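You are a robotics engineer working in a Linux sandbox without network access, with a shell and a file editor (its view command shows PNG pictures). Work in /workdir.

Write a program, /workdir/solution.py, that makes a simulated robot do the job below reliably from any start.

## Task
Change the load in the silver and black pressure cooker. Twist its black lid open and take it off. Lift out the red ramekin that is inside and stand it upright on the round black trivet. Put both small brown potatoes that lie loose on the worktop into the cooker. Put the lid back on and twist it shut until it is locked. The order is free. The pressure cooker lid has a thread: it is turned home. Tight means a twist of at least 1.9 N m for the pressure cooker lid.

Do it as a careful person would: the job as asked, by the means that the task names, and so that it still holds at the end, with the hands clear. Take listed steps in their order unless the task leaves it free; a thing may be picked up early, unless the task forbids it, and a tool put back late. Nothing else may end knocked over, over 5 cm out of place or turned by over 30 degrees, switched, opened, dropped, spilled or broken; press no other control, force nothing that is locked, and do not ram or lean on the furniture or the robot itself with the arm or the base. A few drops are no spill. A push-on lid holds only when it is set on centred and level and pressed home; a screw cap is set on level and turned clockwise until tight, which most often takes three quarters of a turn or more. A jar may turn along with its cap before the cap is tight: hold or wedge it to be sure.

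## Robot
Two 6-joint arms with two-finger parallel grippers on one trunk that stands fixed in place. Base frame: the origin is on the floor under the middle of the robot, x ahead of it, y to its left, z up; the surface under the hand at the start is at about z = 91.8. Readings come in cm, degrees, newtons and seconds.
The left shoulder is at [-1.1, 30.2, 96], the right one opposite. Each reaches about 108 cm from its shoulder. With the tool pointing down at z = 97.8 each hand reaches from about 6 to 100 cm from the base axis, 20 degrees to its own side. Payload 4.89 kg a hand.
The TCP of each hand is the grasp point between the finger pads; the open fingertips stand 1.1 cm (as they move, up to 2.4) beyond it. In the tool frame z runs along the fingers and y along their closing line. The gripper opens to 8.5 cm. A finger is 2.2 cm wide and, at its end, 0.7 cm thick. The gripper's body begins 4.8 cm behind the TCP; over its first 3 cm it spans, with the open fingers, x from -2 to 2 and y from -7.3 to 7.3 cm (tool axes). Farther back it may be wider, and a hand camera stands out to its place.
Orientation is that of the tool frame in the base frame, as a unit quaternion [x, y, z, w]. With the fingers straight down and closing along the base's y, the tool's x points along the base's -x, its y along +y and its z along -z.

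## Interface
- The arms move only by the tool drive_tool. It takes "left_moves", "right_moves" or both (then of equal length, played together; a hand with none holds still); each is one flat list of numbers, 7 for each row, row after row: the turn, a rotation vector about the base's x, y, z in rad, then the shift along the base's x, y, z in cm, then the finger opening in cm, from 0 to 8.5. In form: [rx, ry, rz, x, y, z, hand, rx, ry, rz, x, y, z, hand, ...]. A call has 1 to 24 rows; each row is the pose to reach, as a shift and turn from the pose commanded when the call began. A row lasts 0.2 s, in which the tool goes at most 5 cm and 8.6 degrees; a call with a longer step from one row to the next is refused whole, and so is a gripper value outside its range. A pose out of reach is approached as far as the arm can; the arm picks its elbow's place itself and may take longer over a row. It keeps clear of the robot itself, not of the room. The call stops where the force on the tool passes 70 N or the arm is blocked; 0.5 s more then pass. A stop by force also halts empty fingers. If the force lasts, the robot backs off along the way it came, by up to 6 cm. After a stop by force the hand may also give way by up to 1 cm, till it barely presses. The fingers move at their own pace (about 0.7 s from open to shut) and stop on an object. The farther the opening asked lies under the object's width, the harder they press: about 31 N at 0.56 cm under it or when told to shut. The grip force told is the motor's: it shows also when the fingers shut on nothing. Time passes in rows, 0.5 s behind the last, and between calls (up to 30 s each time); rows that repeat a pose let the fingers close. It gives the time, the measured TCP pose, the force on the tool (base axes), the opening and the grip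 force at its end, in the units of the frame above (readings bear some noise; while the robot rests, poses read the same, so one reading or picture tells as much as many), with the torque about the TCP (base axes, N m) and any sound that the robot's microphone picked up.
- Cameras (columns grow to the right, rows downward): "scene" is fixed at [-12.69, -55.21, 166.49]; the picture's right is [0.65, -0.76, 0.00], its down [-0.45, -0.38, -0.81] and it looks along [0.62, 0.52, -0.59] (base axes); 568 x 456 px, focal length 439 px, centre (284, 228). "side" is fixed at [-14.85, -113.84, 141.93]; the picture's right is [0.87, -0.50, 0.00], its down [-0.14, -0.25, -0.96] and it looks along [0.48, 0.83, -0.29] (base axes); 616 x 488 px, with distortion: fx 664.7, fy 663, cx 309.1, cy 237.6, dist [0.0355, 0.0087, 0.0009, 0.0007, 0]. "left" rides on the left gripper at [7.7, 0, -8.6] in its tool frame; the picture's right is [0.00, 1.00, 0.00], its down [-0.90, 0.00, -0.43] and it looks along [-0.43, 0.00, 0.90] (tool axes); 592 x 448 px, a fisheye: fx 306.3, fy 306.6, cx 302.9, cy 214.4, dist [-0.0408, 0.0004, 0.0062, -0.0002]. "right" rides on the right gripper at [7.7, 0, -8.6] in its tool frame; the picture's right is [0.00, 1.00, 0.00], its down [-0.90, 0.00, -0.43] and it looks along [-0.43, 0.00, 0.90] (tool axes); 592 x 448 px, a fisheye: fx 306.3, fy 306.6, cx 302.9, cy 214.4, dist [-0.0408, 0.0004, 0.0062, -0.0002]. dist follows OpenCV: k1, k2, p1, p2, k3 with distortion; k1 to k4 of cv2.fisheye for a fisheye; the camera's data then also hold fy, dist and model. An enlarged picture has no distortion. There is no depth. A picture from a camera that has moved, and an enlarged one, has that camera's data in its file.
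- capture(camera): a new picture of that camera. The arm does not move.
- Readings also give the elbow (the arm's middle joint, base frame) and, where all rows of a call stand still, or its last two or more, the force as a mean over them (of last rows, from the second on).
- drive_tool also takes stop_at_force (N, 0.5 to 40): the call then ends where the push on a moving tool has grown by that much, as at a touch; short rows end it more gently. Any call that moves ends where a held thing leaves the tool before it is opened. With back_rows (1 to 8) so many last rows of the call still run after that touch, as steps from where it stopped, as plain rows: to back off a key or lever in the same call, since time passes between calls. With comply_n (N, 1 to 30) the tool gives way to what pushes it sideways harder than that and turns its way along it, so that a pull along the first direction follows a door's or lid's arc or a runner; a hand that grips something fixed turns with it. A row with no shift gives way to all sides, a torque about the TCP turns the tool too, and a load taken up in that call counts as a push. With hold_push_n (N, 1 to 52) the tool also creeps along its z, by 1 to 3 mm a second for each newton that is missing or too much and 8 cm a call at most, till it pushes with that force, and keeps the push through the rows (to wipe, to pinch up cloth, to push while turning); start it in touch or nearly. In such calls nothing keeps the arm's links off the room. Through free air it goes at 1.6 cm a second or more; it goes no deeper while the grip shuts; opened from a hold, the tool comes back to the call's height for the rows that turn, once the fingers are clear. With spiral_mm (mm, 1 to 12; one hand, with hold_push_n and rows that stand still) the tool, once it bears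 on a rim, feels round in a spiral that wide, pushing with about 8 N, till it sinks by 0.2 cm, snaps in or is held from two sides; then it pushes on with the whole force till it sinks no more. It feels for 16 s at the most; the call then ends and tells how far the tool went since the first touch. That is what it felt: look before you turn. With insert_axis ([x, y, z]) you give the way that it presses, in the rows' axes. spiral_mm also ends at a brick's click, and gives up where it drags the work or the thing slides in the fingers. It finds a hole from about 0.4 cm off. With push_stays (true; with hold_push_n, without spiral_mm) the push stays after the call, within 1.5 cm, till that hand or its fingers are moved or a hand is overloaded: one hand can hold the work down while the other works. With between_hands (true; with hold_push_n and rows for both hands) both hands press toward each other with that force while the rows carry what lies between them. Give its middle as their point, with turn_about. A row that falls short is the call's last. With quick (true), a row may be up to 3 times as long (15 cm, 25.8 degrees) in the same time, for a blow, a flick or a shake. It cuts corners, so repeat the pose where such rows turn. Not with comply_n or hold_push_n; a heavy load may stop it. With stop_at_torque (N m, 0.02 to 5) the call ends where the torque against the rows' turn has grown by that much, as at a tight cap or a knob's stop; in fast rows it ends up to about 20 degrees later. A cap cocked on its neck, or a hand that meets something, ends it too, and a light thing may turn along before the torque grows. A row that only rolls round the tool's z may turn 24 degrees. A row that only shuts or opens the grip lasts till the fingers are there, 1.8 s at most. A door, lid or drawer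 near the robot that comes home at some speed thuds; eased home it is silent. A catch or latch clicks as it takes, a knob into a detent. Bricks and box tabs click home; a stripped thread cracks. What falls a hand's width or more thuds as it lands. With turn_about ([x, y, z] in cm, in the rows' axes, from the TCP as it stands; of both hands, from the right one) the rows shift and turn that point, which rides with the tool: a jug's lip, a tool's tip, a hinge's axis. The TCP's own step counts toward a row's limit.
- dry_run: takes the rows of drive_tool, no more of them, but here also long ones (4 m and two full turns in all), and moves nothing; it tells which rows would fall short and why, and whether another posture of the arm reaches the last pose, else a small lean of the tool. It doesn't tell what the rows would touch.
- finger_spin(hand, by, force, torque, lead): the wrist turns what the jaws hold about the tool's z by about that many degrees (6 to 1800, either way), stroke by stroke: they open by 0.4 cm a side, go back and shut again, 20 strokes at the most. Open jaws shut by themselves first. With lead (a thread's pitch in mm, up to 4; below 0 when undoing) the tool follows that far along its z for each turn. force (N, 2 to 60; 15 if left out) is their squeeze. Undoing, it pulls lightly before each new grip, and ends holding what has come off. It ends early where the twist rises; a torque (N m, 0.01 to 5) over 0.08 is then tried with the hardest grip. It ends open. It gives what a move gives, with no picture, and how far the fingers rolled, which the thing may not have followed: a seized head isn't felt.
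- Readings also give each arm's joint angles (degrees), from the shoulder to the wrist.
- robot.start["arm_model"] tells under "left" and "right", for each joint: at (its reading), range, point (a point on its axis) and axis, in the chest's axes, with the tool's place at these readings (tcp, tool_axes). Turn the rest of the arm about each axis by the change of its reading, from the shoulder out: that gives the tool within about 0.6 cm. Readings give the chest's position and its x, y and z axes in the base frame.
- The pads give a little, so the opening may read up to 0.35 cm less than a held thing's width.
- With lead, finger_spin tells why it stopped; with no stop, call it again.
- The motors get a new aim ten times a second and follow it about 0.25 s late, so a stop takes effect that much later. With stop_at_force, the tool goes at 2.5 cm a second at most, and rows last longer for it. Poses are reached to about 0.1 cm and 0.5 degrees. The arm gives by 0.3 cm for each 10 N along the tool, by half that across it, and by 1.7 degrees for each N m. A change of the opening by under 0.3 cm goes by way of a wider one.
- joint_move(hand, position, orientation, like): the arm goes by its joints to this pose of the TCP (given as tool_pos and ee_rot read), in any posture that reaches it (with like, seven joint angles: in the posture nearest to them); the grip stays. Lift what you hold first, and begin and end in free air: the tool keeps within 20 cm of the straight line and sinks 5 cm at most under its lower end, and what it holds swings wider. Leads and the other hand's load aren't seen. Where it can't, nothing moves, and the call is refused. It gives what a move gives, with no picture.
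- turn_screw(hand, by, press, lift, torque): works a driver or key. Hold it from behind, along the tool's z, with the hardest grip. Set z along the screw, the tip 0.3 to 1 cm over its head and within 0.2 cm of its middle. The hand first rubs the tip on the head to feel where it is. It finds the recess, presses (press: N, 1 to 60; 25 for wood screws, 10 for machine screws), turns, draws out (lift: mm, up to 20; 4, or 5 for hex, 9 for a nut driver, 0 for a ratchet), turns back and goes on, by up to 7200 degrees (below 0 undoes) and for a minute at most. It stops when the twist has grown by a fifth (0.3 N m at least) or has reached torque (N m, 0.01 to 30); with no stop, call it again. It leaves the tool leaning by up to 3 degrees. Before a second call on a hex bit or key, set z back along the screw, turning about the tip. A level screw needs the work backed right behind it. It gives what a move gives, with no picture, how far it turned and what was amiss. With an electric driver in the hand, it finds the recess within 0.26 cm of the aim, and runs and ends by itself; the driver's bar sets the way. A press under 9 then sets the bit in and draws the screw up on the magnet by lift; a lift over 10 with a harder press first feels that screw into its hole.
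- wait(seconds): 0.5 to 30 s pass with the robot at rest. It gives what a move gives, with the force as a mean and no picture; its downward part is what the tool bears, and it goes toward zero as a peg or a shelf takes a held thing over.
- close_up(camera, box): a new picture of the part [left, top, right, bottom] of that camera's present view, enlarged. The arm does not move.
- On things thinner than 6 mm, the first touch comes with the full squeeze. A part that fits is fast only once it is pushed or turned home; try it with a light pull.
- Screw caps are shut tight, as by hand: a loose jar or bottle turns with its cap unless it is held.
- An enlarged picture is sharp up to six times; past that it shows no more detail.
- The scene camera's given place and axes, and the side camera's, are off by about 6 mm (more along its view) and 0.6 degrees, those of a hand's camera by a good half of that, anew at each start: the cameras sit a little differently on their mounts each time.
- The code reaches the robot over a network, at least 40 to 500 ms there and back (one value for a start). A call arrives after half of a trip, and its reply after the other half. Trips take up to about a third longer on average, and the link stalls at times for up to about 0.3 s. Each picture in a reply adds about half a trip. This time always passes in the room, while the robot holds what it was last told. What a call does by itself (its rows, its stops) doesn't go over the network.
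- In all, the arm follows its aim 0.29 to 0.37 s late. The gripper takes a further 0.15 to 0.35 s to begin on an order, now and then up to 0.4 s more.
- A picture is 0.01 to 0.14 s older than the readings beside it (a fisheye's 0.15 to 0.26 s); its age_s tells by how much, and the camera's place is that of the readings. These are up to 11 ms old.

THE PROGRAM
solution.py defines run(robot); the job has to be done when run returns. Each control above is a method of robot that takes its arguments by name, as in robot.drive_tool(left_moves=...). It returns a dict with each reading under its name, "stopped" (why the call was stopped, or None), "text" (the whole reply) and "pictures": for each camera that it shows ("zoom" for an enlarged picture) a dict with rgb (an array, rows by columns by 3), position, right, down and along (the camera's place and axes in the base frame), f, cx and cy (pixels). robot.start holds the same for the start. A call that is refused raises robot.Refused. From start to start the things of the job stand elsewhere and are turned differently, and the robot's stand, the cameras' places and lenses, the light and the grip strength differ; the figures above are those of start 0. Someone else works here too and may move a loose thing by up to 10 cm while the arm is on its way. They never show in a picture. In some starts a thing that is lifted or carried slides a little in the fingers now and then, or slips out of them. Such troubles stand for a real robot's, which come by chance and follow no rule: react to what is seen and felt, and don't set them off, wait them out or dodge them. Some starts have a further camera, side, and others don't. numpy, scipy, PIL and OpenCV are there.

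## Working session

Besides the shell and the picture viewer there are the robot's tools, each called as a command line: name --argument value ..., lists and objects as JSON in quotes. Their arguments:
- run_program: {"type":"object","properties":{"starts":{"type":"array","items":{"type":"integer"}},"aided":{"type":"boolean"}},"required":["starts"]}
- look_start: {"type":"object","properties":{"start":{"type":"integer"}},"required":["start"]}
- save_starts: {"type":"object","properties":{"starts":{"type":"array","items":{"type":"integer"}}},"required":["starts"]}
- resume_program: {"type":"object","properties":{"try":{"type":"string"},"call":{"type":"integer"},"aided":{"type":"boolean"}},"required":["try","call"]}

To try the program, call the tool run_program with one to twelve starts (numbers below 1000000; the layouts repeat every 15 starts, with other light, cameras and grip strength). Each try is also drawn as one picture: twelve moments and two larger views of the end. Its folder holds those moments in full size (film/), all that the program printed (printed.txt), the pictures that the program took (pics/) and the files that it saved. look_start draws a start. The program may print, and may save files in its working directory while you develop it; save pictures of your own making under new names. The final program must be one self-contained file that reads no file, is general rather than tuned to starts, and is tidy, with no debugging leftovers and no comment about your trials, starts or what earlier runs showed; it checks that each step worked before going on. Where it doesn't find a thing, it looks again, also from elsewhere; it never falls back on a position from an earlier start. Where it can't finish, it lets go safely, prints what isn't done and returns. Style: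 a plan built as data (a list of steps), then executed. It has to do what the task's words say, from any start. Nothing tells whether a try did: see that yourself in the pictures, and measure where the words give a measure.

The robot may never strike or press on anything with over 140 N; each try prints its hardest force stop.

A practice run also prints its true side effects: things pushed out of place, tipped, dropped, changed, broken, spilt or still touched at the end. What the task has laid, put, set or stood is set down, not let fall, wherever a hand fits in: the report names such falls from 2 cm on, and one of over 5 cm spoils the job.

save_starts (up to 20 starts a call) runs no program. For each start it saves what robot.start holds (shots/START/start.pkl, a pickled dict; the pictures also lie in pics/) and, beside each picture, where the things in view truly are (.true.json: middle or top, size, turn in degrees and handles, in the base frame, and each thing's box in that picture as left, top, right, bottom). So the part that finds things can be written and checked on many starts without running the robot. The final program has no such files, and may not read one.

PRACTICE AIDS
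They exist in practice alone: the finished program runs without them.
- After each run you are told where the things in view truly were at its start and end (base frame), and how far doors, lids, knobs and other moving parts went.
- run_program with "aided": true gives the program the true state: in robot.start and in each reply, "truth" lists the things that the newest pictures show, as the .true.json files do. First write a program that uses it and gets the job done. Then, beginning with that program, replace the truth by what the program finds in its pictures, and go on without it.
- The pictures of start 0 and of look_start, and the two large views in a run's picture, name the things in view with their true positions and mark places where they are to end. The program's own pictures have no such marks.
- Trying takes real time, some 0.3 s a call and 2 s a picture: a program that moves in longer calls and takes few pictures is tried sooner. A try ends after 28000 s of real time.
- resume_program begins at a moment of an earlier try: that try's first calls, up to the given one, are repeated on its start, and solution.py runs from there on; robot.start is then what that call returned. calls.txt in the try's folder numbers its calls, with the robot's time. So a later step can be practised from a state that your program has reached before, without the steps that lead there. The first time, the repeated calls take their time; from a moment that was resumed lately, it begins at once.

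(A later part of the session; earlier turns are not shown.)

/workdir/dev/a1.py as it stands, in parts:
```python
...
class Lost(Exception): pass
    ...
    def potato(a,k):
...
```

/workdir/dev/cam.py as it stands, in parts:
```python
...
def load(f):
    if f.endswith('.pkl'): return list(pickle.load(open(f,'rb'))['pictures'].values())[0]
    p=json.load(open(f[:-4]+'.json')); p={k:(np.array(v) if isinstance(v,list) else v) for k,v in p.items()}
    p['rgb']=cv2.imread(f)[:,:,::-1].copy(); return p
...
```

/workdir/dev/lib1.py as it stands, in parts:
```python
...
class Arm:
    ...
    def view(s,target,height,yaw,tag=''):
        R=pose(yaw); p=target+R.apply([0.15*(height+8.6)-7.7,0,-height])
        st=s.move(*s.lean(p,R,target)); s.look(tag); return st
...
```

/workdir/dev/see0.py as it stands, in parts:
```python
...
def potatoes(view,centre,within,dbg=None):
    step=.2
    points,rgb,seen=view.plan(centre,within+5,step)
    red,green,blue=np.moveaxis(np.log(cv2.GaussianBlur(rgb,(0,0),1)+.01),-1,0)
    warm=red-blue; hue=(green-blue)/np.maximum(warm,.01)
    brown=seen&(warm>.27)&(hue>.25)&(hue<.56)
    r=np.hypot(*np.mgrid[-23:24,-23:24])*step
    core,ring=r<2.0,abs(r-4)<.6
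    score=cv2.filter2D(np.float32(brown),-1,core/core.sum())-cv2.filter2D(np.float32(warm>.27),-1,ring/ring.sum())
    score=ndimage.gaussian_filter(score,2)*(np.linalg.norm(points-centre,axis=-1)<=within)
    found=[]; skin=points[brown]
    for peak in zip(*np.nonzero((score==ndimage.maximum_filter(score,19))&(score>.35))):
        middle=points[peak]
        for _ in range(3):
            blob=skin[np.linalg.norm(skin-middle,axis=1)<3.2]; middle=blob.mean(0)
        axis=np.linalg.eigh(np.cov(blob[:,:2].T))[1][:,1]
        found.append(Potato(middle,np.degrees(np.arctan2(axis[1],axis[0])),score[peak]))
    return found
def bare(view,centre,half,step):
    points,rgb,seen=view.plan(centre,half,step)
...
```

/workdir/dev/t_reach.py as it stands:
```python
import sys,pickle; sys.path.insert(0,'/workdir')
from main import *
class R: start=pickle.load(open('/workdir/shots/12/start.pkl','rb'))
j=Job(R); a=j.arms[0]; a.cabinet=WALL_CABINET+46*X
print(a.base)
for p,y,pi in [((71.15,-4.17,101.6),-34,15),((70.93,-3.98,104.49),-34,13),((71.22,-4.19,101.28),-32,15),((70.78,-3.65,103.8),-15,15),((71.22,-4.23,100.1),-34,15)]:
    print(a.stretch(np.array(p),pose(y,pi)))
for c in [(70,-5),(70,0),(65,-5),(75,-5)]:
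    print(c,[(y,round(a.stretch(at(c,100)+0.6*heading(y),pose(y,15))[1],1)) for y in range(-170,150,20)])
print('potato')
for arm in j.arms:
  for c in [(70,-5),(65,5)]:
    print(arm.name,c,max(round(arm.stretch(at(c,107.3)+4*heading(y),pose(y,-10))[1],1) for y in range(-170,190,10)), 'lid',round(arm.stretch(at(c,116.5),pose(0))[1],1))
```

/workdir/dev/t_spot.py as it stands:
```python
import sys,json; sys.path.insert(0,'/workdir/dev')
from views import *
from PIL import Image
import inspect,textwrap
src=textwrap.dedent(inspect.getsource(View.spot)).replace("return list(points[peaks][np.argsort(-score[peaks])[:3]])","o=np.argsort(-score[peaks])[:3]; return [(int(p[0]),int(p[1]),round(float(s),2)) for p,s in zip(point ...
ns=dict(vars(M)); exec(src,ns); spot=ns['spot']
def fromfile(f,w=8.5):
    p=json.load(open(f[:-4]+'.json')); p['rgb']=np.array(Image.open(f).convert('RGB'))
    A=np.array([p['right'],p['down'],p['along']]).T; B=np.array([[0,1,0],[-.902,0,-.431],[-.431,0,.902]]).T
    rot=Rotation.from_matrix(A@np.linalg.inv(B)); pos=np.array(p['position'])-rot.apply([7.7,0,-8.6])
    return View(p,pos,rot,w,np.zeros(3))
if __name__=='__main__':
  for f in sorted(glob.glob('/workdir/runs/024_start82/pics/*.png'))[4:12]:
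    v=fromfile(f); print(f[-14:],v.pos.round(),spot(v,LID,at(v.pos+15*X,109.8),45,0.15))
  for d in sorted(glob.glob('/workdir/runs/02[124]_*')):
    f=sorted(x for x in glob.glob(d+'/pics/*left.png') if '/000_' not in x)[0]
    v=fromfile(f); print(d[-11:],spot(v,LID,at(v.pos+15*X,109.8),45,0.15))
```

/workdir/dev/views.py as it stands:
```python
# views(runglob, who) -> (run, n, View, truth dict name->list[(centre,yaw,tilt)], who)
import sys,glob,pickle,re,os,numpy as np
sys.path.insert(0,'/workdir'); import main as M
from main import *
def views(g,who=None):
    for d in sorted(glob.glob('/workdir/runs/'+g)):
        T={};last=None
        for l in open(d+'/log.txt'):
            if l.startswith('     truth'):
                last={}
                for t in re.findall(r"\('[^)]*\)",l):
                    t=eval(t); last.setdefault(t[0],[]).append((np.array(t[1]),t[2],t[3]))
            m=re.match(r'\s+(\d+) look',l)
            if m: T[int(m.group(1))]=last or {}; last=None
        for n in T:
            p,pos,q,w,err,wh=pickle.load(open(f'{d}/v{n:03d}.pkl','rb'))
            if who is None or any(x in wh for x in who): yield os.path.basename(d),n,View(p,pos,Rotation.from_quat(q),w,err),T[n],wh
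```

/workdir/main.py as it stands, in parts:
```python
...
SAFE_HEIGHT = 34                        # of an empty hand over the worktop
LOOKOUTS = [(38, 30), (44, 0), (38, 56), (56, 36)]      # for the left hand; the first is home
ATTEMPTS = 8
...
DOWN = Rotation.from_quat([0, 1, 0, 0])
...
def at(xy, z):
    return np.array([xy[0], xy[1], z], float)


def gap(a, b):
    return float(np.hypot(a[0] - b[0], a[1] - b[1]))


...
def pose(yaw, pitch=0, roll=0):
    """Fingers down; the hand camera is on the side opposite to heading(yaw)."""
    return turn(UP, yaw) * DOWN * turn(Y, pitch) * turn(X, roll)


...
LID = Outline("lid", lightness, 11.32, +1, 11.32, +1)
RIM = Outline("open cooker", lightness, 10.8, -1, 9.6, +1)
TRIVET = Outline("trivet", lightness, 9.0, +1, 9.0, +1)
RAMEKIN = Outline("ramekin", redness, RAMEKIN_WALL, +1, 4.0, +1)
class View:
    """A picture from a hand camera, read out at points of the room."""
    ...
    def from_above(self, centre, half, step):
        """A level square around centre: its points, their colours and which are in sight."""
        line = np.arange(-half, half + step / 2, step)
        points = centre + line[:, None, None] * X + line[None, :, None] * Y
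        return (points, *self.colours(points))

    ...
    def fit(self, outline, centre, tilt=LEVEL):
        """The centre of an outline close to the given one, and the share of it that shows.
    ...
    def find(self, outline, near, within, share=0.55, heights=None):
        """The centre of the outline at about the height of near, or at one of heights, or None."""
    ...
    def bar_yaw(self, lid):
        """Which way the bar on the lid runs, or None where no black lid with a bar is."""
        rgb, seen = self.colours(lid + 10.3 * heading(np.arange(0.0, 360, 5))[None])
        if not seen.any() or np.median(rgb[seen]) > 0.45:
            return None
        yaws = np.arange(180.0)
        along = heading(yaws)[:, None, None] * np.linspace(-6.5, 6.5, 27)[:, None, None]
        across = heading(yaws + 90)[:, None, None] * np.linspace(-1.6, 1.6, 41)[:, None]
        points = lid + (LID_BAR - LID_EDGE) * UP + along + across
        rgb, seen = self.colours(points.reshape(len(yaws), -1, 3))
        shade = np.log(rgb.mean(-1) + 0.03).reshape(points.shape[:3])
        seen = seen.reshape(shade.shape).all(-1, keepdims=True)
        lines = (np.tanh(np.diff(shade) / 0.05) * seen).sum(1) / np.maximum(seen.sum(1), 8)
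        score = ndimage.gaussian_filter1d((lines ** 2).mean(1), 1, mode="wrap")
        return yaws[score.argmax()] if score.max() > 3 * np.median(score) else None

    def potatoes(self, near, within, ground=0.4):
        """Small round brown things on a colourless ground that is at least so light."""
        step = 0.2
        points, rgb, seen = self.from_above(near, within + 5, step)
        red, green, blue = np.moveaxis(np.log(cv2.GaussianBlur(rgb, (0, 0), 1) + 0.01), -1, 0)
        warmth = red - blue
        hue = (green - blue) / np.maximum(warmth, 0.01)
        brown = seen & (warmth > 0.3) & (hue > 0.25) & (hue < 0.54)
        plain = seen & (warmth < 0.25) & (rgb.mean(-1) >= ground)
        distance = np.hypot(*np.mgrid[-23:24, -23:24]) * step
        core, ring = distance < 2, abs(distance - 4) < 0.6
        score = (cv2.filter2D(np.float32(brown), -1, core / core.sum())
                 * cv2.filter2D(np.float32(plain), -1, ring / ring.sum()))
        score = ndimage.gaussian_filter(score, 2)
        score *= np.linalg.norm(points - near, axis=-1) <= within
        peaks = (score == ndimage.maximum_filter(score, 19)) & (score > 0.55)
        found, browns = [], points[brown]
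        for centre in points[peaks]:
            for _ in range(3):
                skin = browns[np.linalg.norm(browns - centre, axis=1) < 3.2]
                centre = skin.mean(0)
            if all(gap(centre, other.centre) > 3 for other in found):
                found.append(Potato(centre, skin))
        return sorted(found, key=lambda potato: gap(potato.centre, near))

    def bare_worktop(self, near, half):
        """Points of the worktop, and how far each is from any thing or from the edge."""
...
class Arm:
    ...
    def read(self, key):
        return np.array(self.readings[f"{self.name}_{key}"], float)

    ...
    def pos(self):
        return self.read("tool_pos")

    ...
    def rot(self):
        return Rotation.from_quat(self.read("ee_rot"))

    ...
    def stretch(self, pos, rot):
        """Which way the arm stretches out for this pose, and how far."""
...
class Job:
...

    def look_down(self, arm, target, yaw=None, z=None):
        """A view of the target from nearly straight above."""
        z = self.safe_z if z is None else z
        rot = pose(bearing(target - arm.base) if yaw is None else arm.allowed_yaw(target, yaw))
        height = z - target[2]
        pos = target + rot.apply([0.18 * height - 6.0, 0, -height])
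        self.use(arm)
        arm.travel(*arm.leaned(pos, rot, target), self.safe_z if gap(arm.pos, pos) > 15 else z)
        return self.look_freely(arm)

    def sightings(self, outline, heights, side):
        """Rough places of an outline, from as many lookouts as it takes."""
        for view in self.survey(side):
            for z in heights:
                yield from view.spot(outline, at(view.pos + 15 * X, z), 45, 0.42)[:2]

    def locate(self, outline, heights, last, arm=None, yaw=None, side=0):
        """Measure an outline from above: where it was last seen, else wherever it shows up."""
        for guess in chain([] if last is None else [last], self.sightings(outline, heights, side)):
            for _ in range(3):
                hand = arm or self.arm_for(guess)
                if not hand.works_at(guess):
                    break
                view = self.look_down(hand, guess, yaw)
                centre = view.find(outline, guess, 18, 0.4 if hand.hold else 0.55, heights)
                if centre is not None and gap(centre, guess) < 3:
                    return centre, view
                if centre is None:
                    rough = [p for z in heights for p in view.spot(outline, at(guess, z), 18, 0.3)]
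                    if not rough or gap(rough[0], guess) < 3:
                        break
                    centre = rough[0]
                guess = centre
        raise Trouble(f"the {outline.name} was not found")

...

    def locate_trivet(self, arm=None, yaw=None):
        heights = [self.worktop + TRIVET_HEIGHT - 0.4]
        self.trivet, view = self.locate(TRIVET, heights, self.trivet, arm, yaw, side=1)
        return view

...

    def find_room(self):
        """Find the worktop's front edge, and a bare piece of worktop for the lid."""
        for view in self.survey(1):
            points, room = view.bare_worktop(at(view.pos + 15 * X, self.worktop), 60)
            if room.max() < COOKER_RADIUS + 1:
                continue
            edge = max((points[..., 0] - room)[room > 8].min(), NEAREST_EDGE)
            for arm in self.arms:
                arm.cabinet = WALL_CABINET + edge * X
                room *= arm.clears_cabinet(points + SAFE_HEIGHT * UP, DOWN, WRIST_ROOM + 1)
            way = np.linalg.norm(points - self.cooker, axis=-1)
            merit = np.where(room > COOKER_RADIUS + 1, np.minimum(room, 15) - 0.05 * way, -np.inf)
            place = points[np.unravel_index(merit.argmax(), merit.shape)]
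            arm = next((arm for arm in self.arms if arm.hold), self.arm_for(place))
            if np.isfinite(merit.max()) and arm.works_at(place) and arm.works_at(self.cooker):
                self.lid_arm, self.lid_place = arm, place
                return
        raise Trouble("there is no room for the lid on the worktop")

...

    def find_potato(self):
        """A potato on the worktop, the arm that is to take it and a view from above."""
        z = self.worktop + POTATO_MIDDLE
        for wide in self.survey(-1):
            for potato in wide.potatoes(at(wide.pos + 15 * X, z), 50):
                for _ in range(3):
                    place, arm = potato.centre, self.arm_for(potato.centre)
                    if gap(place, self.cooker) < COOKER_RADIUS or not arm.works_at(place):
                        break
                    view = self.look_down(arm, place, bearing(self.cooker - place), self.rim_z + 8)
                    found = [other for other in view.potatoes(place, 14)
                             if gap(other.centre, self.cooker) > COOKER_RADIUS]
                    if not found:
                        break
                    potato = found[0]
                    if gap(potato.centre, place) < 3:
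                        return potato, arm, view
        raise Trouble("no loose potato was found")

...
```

```bash
cd /workdir && cat > dev/t_margin.py <<'EOF'
import sys,json,collections; sys.path.insert(0,'/workdir/dev')
from views import *
import inspect,textwrap
from multiprocessing import Pool
def patched(fn,a,b):
    src=textwrap.dedent(inspect.getsource(fn)); 
    for x,y in zip(a,b):
        assert x in src,x; src=src.replace(x,y)
    ns=dict(vars(M)); exec(src,ns); return ns[fn.__name__]
spot=patched(View.spot,["return list(points[peaks][np.argsort(-score[peaks])[:3]])"],["return float(score.max())"])
bar=patched(View.bar_yaw,["return yaws[score.argmax()] if score.max() > 3 * np.median(score) else None"],["return score.max()/np.median(score)"])
pot=patched(View.potatoes,["found, browns = [], points[brown]"],["return float(score.max())"])
O={o.name:o for o in(LID,RIM,TRIVET,RAMEKIN)}
def one(d):
    out=[];v=None
    for l in open(d+'/log.txt'):
        m=re.match(r'\s+(\d+) look',l)
        if m:
            n=int(m.group(1)); p,pos,q,w,err,wh=pickle.load(open(f'{d}/v{n:03d}.pkl','rb')); v=View(p,pos,Rotation.from_quat(q),w,err); tag=f'{d[-11:]}:{n}'.replace('_start','.')
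            top=[x for x in wh if x not in('locate','look_down','survey')][-1]
            if 'find_room' in wh: out.append(('room 12.5',v.bare_worktop(at(v.pos+15*X,91.8),60)[1].max(),tag))
            if 'sightings' in wh and 'locate_trivet' in wh: out.append(('spot trivet .42',spot(v,TRIVET,at(v.pos+15*X,93.2),45,.1),tag))
        m=re.match(r'\s+\. find ([a-z ]+) \((.*?)\) (\d+) ?(0\.\d+)? ?.*-> \((.*?)\)',l)
        if m:
            o=O[m.group(1)]; c=np.array(m.group(5).split(),float)
            out.append((f'find {o.name} {top} {m.group(4) or .55}',v.fit(o,c)[1],tag))
            if o is LID: out.append((f'bar {top} 3',bar(v,c) or 0,tag))
        m=re.match(r'\s+\. potatoes \((.*?)\) ([\d.]+).*-> \[(.*)\]',l)
        if m:
            for c in re.findall(r'P\((.*?)\)',m.group(3)):
                out.append((f'potato {m.group(2)} .55',pot(v,np.array(c.split(),float),2,0 if m.group(2)=='7.50' else .4),tag))
        m=re.match(r'\s+\. measure_lid_in_hand -> \S+ \((.*?)\)',l)
        if m: out.append(('in hand .22',v.fit(LID,v.pos+v.rot.apply(np.array(m.group(1).split(),float)),v.rot*DOWN.inv())[1],tag))
    return out
if __name__=='__main__':
    R=collections.defaultdict(list)
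    ds=[d for g in sys.argv[1:] for d in sorted(glob.glob('/workdir/runs/'+g)) if os.path.exists(d+'/log.txt')]
    with Pool(4) as P:
        for o in P.map(one,ds):
            for k,s,t in o: R[k].append((round(float(s),2),t))
    print(len(ds),'runs')
    for k in sorted(R):
        r=sorted(R[k]); print(k,'| n',len(r),'med',r[len(r)//2][0],'low',*[f'{s}({t})' for s,t in r[:4]])
EOF
time ./py dev/t_margin.py '015_*' '019_*' '021_*' '022_*'
```

```text
44 runs
bar grip_lid 3 | n 97 med 7.13 low 4.38(019.44:21) 4.58(019.47:148) 4.79(019.50:21) 5.01(019.52:21)
bar locate_lid 3 | n 316 med 37.49 low 9.95(019.44:204) 10.11(019.44:18) 12.92(019.44:8) 13.04(22.117:8)
find lid grip_lid 0.35 | n 97 med 0.62 low 0.42(019.48:193) 0.53(021.55:150) 0.53(022.67:152) 0.54(019.45:54)
find lid locate_lid 0.55 | n 316 med 0.9 low 0.61(022.67:11) 0.62(015.22:11) 0.63(015.38:14) 0.65(022.67:14)
find open cooker load_potato 0.25 | n 86 med 0.45 low 0.33(019.43:102) 0.34(015.37:109) 0.36(019.47:102) 0.37(019.51:109)
find open cooker locate_rim 0.55 | n 323 med 1.0 low 0.87(021.61:115) 0.88(015.36:112) 0.88(015.36:84) 0.88(019.43:114)
find ramekin grip_ramekin 0.30 | n 55 med 0.63 low 0.0(015.34:65) 0.54(021.57:132) 0.57(015.38:234) 0.57(021.57:113)
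find ramekin locate_rim 0.55 | n 57 med 0.84 low 0.74(015.34:69) 0.74(015.38:62) 0.76(021.57:147) 0.76(021.57:166)
find ramekin locate_trivet 0.50 | n 137 med 0.79 low 0.68(022.87:215) 0.7(019.48:252) 0.7(021.66:201) 0.71(015.41:202)
find ramekin plan_straddle 0.55 | n 5 med 0.78 low 0.76(015.32:246) 0.78(015.38:231) 0.78(019.54:92) 0.8(019.54:94)
find trivet locate_trivet 0.55 | n 188 med 1.0 low 0.95(015.22:60) 0.95(021.63:62) 0.96(021.63:222) 0.97(015.22:233)
find trivet move_ramekin 0.25 | n 46 med 0.5 low 0.4(019.51:82) 0.47(019.45:123) 0.47(019.54:108) 0.47(021.63:78)
in hand .22 | n 370 med 0.46 low 0.31(019.45:72) 0.31(021.55:46) 0.32(015.34:49) 0.33(015.34:159)
potato 1.20 .55 | n 86 med 0.89 low 0.67(019.43:121) 0.73(015.37:132) 0.74(019.47:94) 0.75(019.52:126)
potato 14 .55 | n 97 med 0.97 low 0.58(022.67:94) 0.63(019.49:92) 0.83(019.51:126) 0.84(015.36:117)
potato 50 .55 | n 134 med 0.97 low 0.55(019.54:149) 0.55(021.60:90) 0.56(021.57:193) 0.56(021.63:91)
potato 7.50 .55 | n 174 med 0.97 low 0.91(019.45:160) 0.92(015.38:112) 0.93(021.61:113) 0.95(015.22:113)
room 12.5 | n 44 med 18.0 low 14.8(021.57:16) 14.8(022.57:16) 15.2(022.67:16) 16.4(015.22:16)
spot trivet .42 | n 43 med 0.82 low 0.67(015.37:62) 0.7(019.52:60) 0.72(022.67:60) 0.74(015.22:58)
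real	0m29.041s
user	0m48.199s
sys	0m3.650s
```

```bash
cd /workdir && cat > dev/t_pot.py <<'EOF'
import sys; sys.path.insert(0,'/workdir/dev')
from t_margin import *
from t_spot import fromfile
pot2=patched(View.potatoes,["(score > 0.55)","found, browns = [], points[brown]"],["(score > 0.3)","return [(int(p[0]),int(p[1]),round(float(s),2)) for p,s in zip(points[peaks],score[peaks]) if p[0]>26 and min(gap(p,(6,42)),gap(p,(6,-42)))<88]"])
for f in sorted(glob.glob('/workdir/runs/024_start82/pics/*.png'))[4:12]:
    v=fromfile(f); print(f[-14:],v.pos.round(),pot2(v,at(v.pos+15*X,94),50), round(v.bare_worktop(at(v.pos+15*X,91.8),60)[1].max(),1))
for g in ['015_*','019_*','02[12]_*']:
  seen=set()
  for r,n,v,T,wh in views(g,['find_potato']):
    if 'survey' in wh:
        c=pot2(v,at(v.pos+15*X,94),50)
        if any(x[2]<0.75 for x in c) or not c: print(r[-11:],int(r.split('t')[-1])%15,n,v.pos[:2].round(),c)
EOF
./py dev/t_pot.py
```

```text
s/004_left.png [ 44.   0. 129.] [(39, 29, 0.32), (39, 27, 0.32), (42, -27, 0.43), (42, -33, 0.62), (43, 28, 0.32), (65, -24, 0.96), (77, -16, 0.56)] 12.2
/008_right.png [ 44.  -0. 129.] [(40, 26, 0.36), (42, -27, 0.5), (42, -34, 0.61), (65, -24, 0.96), (77, -17, 0.58)] 12.4
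s/010_left.png [ 38.  30. 129.] [(35, 1, 0.36), (35, 10, 0.31), (36, 16, 0.33), (36, -4, 0.34), (40, -14, 0.32), (42, -17, 0.33)] 17.2
/011_right.png [ 38. -30. 129.] [(35, 0, 0.33), (35, 5, 0.3), (35, -8, 0.33), (35, -16, 0.31), (36, -40, 0.39), (42, 18, 0.34), (65, -24, 0.94), (76, -17, 0.51)] 12.5
s/014_left.png [ 56.  36. 129.] [] 17.6
/018_right.png [ 56. -36. 129.] [(65, -24, 0.97), (77, -16, 0.86)] 10.5
s/022_left.png [ 38.  56. 129.] [(35, 26, 0.35), (35, 33, 0.32), (42, 11, 0.33), (42, 8, 0.33)] 17.2
/026_right.png [ 38. -56. 129.] [(35, -23, 0.33), (35, -33, 0.34), (36, -57, 0.44), (41, -8, 0.3), (42, -16, 0.3), (65, -24, 0.88), (75, -17, 0.39)] 12.4
015_start22 7 89 [ 38. -30.] [(65, -24, 0.94), (77, -17, 0.61)]
015_start22 7 117 [ 38. -30.] [(77, -17, 0.53)]
015_start25 10 116 [ 38. -30.] [(33, -6, 0.31), (45, 0, 0.97)]
015_start32 2 122 [ 38. -30.] [(37, -49, 0.61), (37, -34, 0.33), (37, 0, 0.33), (37, 14, 0.31), (38, -9, 0.3), (44, -32, 0.97), (54, -20, 0.97)]
015_start32 2 149 [ 38. -30.] [(37, -49, 0.6), (37, -34, 0.34), (37, 0, 0.34), (37, 15, 0.32), (54, -19, 0.97)]
015_start33 3 113 [ 38. -30.] [(32, -1, 0.33), (33, -39, 0.31), (34, -49, 0.46), (54, -50, 0.98), (58, -29, 0.89)]
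015_start33 3 141 [ 38. -30.] [(32, -1, 0.41), (33, -6, 0.32), (33, -12, 0.32), (34, -49, 0.46), (54, -50, 0.98)]
015_start34 4 95 [ 38. -30.] [(33, -3, 0.37), (33, 1, 0.43), (33, -8, 0.46), (33, -43, 0.3), (34, -49, 0.35), (41, -21, 0.98), (43, -36, 0.97)]
015_start34 4 122 [ 38. -30.] [(32, -3, 0.39), (33, 1, 0.44), (33, -8, 0.39), (33, -43, 0.33), (34, -49, 0.37), (41, -21, 0.98)]
015_start35 5 86 [ 38. -30.] [(32, -1, 0.53), (33, -6, 0.46), (33, 4, 0.31), (33, -12, 0.33), (33, -47, 0.31), (34, -53, 0.31), (40, -47, 0.96), (57, -26, 0.98)]
015_start35 5 114 [ 38. -30.] [(32, -1, 0.51), (33, 4, 0.31), (33, -6, 0.47), (33, 8, 0.32), (34, -48, 0.33), (34, -53, 0.34), (40, -47, 0.96)]
015_start37 7 95 [ 38. -30.] [(35, 0, 0.32), (35, -7, 0.34), (36, -14, 0.33), (36, -40, 0.34), (42, 3, 0.32), (42, 18, 0.33), (65, -24, 0.94), (76, -17, 0.32)]
015_start37 7 123 [ 38. -30.] [(35, 3, 0.3), (35, -8, 0.33), (36, -14, 0.32), (36, -40, 0.35), (42, 2, 0.31), (42, 18, 0.34)]
015_start40 10 87 [ 38. -30.] [(38, 4, 0.31), (45, -52, 0.98), (45, 0, 0.96)]
015_start40 10 116 [ 38. -30.] [(33, -6, 0.31), (38, -48, 0.31), (38, 4, 0.3), (45, 0, 0.96)]
015_start41 11 88 [ 38. -30.] [(33, -3, 0.33), (33, 1, 0.49), (33, -8, 0.44), (34, -49, 0.31), (43, -44, 0.97), (54, -31, 0.97)]
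015_start41 11 116 [ 38. -30.] [(32, -3, 0.41), (33, 1, 0.48), (33, -8, 0.35), (34, -48, 0.37), (42, -44, 0.97)]
019_start42 12 91 [ 38. -30.] [(36, -42, 0.38), (42, 16, 0.34), (53, -14, 0.98), (60, -58, 0.97)]
019_start42 12 119 [ 38. -30.] [(35, -11, 0.3), (36, -42, 0.38), (42, 17, 0.32), (60, -58, 0.97)]
019_start43 13 88 [ 38. -30.] [(32, -3, 0.36), (33, -8, 0.44), (33, 1, 0.31), (38, -38, 0.81), (54, -33, 0.97)]
019_start43 13 116 [ 38. -30.] [(32, -3, 0.35), (33, -8, 0.42), (33, 1, 0.3), (38, -38, 0.83)]
019_start44 14 92 [ 38. -30.] [(37, -55, 0.32), (38, 15, 0.32), (45, -1, 0.97), (48, -66, 0.31), (52, -66, 0.3), (58, -37, 0.93)]
019_start44 14 120 [ 38. -30.] [(37, -55, 0.32), (38, 15, 0.33), (45, -1, 0.97), (46, -66, 0.31), (47, -66, 0.31), (47, -66, 0.31), (47, -66, 0.31), (47, -66, 0.31), (47, -66, 0.31), (48, -66, 0.31), (48, -66, 0.31), (48, -66, 0.31), (48, -66, 0.31), (48, -66, 0.31), (49, -66, 0.31), (49, -66, 0.31)]
019_start45 0 137 [ 38. -30.] [(32, -4, 0.34), (33, -9, 0.41), (33, 1, 0.32), (34, -47, 0.45), (49, -34, 0.98), (56, -43, 0.96)]
019_start45 0 164 [ 38. -30.] [(33, -3, 0.35), (33, -8, 0.42), (33, 1, 0.31), (34, -43, 0.38), (34, -47, 0.39), (56, -43, 0.96)]
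019_start46 1 89 [ 38. -30.] [(33, -5, 0.33), (51, -18, 0.97), (62, -18, 0.96)]
019_start46 1 117 [ 38. -30.] [(33, -6, 0.32), (62, -18, 0.95)]
019_start47 2 89 [ 38. -30.] [(34, 1, 0.31), (34, -6, 0.32), (45, -32, 0.97), (54, -20, 0.97)]
019_start47 2 116 [ 38. -30.] [(34, -6, 0.31), (54, -20, 0.97)]
019_start48 3 91 [ 38. -30.] [(33, -1, 0.47), (33, -6, 0.37), (34, -53, 0.31), (54, -50, 0.98), (58, -29, 0.93)]
019_start48 3 119 [ 38. -30.] [(33, -1, 0.47), (33, -6, 0.35), (34, -53, 0.35), (54, -50, 0.98)]
019_start49 4 90 [ 38. -30.] [(32, -3, 0.38), (33, 1, 0.5), (33, -8, 0.39), (33, -43, 0.3), (41, -21, 0.98), (43, -36, 0.97)]
019_start49 4 117 [ 38. -30.] [(33, -3, 0.37), (33, 0, 0.46), (33, -9, 0.34), (34, -50, 0.3), (41, -21, 0.98)]
019_start50 5 88 [ 38. -30.] [(33, -1, 0.47), (33, -6, 0.41), (33, -12, 0.31), (34, -53, 0.36), (40, -47, 0.96), (57, -27, 0.98)]
019_start50 5 116 [ 38. -30.] [(33, -1, 0.46), (33, -6, 0.42), (34, -51, 0.38), (40, -47, 0.96)]
019_start51 6 95 [ 38. -30.] [(33, -7, 0.33), (38, 2, 0.3), (57, -39, 0.97), (68, -20, 0.8)]
019_start51 6 123 [ 38. -30.] [(33, -7, 0.32), (38, 2, 0.3), (68, -20, 0.8)]
019_start52 7 91 [ 38. -30.] [(35, -15, 0.3), (35, -40, 0.34), (42, 18, 0.33), (65, -24, 0.93), (76, -17, 0.48)]
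019_start52 7 119 [ 38. -30.] [(42, 18, 0.33), (76, -17, 0.61)]
019_start54 9 121 [ 38. -30.] [(32, -5, 0.52), (33, 4, 0.41), (33, -41, 0.41), (34, -31, 0.31), (39, -10, 0.97), (52, -52, 0.95)]
019_start54 9 149 [ 38. -30.] [(32, -5, 0.56), (33, 4, 0.39), (33, -41, 0.41), (33, -28, 0.31), (39, -10, 0.96)]
021_start55 10 89 [ 38. -30.] [(33, -2, 0.32), (33, -5, 0.32), (45, -52, 0.98), (45, 0, 0.97)]
021_start55 10 118 [ 38. -30.] [(33, -5, 0.33), (33, -1, 0.32), (45, 0, 0.97)]
021_start56 11 108 [ 38. -30.] [(33, 0, 0.35), (33, -9, 0.34), (43, -45, 0.97), (54, -31, 0.97)]
021_start56 11 136 [ 38. -30.] [(33, 0, 0.44), (33, -3, 0.3), (33, -9, 0.35), (43, -45, 0.97)]
021_start57 12 193 [ 38. -30.] [(35, -3, 0.32), (35, -10, 0.33), (35, 5, 0.33), (35, -16, 0.34), (35, -42, 0.38), (41, -52, 0.57), (42, 15, 0.34), (42, 15, 0.34), (42, 15, 0.34), (42, 16, 0.34), (42, 16, 0.34), (42, 16, 0.34), (42, 16, 0.34), (42, 16, 0.34), (42, 17, 0.34), (42, 1, 0.32), (53, -14, 0.98), (60, -58, 0.97)]
021_start57 12 221 [ 38. -30.] [(34, -4, 0.31), (35, 5, 0.33), (35, -11, 0.32), (35, -16, 0.32), (35, -41, 0.38), (42, 18, 0.34), (60, -58, 0.97)]
021_start58 13 88 [ 38. -30.] [(32, -3, 0.46), (33, 1, 0.54), (33, -8, 0.52), (34, -31, 0.33), (34, -49, 0.36), (38, -38, 0.83), (55, -33, 0.97)]
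021_start58 13 116 [ 38. -30.] [(32, -3, 0.45), (33, 1, 0.52), (33, -8, 0.49), (34, -30, 0.32), (34, -48, 0.4), (38, -38, 0.83)]
021_start59 14 91 [ 38. -30.] [(34, -8, 0.32), (38, -52, 0.31), (38, 16, 0.31), (45, -1, 0.97), (58, -38, 0.95)]
021_start59 14 119 [ 38. -30.] [(34, -7, 0.33), (38, 15, 0.32), (38, 1, 0.3), (45, -1, 0.97)]
021_start60 0 90 [ 38. -30.] [(33, -3, 0.47), (33, 1, 0.55), (33, 7, 0.31), (33, -8, 0.5), (34, -34, 0.32), (34, -47, 0.43), (49, -34, 0.98), (55, -43, 0.97)]
021_start60 0 117 [ 38. -30.] [(33, -3, 0.48), (33, 1, 0.57), (33, -8, 0.46), (34, -18, 0.34), (34, -46, 0.4), (55, -44, 0.97)]
021_start61 1 89 [ 38. -30.] [(34, -6, 0.32), (38, 3, 0.31), (51, -19, 0.97), (62, -18, 0.95)]
021_start61 1 117 [ 38. -30.] [(34, -5, 0.32), (38, 3, 0.3), (62, -18, 0.95)]
021_start63 3 91 [ 38. -30.] [(33, -1, 0.56), (33, -6, 0.5), (33, 3, 0.37), (33, -12, 0.38), (33, -33, 0.32), (34, -47, 0.45), (54, -50, 0.98), (58, -29, 0.93)]
021_start63 3 119 [ 38. -30.] [(33, -1, 0.51), (33, -6, 0.45), (33, 3, 0.35), (33, -12, 0.36), (34, -51, 0.41), (54, -50, 0.98)]
021_start64 4 90 [ 38. -30.] [(33, -3, 0.45), (33, 1, 0.51), (33, -8, 0.42), (34, -49, 0.35), (41, -21, 0.98), (43, -36, 0.98)]
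021_start64 4 117 [ 38. -30.] [(33, -3, 0.46), (33, 1, 0.53), (33, -8, 0.44), (34, -49, 0.34), (41, -21, 0.98)]
021_start65 5 89 [ 38. -30.] [(32, -1, 0.53), (33, -6, 0.43), (33, 3, 0.31), (33, -12, 0.33), (34, -51, 0.34), (40, -47, 0.96), (57, -27, 0.98)]
021_start65 5 117 [ 38. -30.] [(32, -1, 0.53), (33, -6, 0.44), (33, 4, 0.33), (33, -12, 0.34), (34, -52, 0.35), (40, -47, 0.95)]
021_start66 6 88 [ 38. -30.] [(34, 1, 0.31), (34, -6, 0.34), (57, -39, 0.97), (68, -20, 0.83)]
021_start66 6 116 [ 38. -30.] [(33, -5, 0.33), (33, 1, 0.32), (38, 1, 0.31), (38, 15, 0.3), (68, -20, 0.82)]
22_start102 12 92 [ 38. -30.] [(35, -16, 0.3), (35, -42, 0.37), (42, 17, 0.34), (53, -14, 0.98), (59, -57, 0.97)]
22_start102 12 120 [ 38. -30.] [(35, -42, 0.38), (42, 17, 0.34), (59, -57, 0.97)]
22_start117 12 128 [ 38. -30.] [(42, 17, 0.33), (60, -58, 0.96)]
022_start67 7 91 [ 38. -30.] [(43, 18, 0.3), (65, -24, 0.93), (77, -17, 0.64)]
022_start68 8 89 [ 38. -30.] [(33, -5, 0.33), (49, -14, 0.98), (60, -21, 0.98)]
022_start68 8 117 [ 38. -30.] [(33, -5, 0.33), (49, -14, 0.98)]
022_start69 9 91 [ 38. -30.] [(32, -6, 0.38), (33, 3, 0.44), (39, -11, 0.96), (52, -52, 0.95)]
022_start69 9 119 [ 38. -30.] [(32, -6, 0.47), (33, -14, 0.32), (33, 3, 0.45), (34, -47, 0.32), (39, -11, 0.97)]
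022_start72 12 92 [ 38. -30.] [(36, -42, 0.37), (42, 16, 0.34), (53, -14, 0.98), (60, -58, 0.96)]
022_start72 12 120 [ 38. -30.] [(35, -41, 0.38), (42, 18, 0.32), (60, -58, 0.97)]
```

```bash
cd /workdir && cat > dev/t_room.py <<'EOF'
import sys; sys.path.insert(0,'/workdir/dev')
from t_margin import *
from t_spot import fromfile
def crit(v):
    step=.4
    points, rgb, seen = v.from_above(at(v.pos+15*X,91.8), 60, step)
    edges = ndimage.gaussian_gradient_magnitude(np.log(rgb.mean(-1) + 0.02), 1) / step
    tint = np.ptp(np.log(rgb + 0.02), axis=-1)
    def room(e,t,b): return ndimage.distance_transform_edt(np.pad(seen&(edges<e)&(tint<t)&(rgb.mean(-1)>b),1)).max()*step
    return (min([e for e in np.arange(.01,.1,.005) if room(e,.22,.5)>12.6] or [1]),min([t for t in np.arange(.02,.25,.01) if room(.08,t,.5)>12.6] or [1]),max([b for b in np.arange(.5,1,.05) if room(.08,.22,b)>12.6] or [0]))
R=[]
for g in ['014_*','015_*','019_*','02[12]_*']:
    for r,n,v,T,wh in views(g,['find_room']): R.append((*crit(v),r[-11:]))
R.append((*crit(fromfile('/workdir/runs/024_start82/pics/010_left.png')),'82'))
for k,s in((0,-1),(1,-1),(2,1)): print([(round(float(x[k]),3),x[3]) for x in sorted(R,key=lambda x:s*x[k])[:6]], np.median([x[k] for x in R]))
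EOF
./py dev/t_room.py
```

```text
[(0.045, '021_start60'), (0.04, '014_start29'), (0.04, '015_start38'), (0.04, '015_start39'), (0.04, '015_start40'), (0.04, '019_start49')] 0.03
[(0.08, '019_start52'), (0.07, '015_start38'), (0.07, '015_start40'), (0.07, '019_start49'), (0.07, '021_start59'), (0.07, '021_start60')] 0.049999999999999996
[(0.9, '015_start38'), (0.9, '021_start60'), (0.95, '014_start21'), (0.95, '014_start22'), (0.95, '014_start23'), (0.95, '014_start24')] 0.9500000000000004
```

```bash
cd /workdir && ./py - <<'EOF'
s=open('main.py').read()
def rep(a,b):
    global s
    assert s.count(a)==1,(a,s.count(a))
    s=s.replace(a,b)
rep("LOOKOUTS = [(38, 30), (44, 0), (38, 56), (56, 36)]      # for the left hand; the first is home",
    "LOOKOUTS = [(38, 30), (44, 0), (54, 0), (38, 56), (56, 36)]     # of the left hand, home first")
rep("45, 0.42)[:2]","45, 0.36)[:2]")
rep("""                centre = view.find(outline, guess, 18, 0.4 if hand.hold else 0.55, heights)
""","""                share = 0.42 if hand.hold or outline is LID else 0.55
                centre = view.find(outline, guess, 18, share, heights)
""")
rep('''        """Small round brown things on a colourless ground that is at least so light."""''',
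    '''        """Small round brown things on a colourless ground at least so light, clearest first."""''')
rep("""        for centre in points[peaks]:
""","""        for centre in points[peaks][np.argsort(-score[peaks])]:
""")
rep("""        return sorted(found, key=lambda potato: gap(potato.centre, near))
""","""        return found
""")
rep("""                    potato = found[0]
""","""                    potato = min(found, key=lambda other: gap(other.centre, place))
""")
open('main.py','w').write(s)
EOF
awk 'length>100' main.py; ./mk; cat >> dev/t_reach.py <<'EOF'
print('lookout',a.stretch(np.array([54,0,128.8]),pose(0,-22)))
EOF
./py dev/t_reach.py | tail -1
```

```text
lookout (np.float64(-33.640590084164614), np.float64(69.62234155821072))
```

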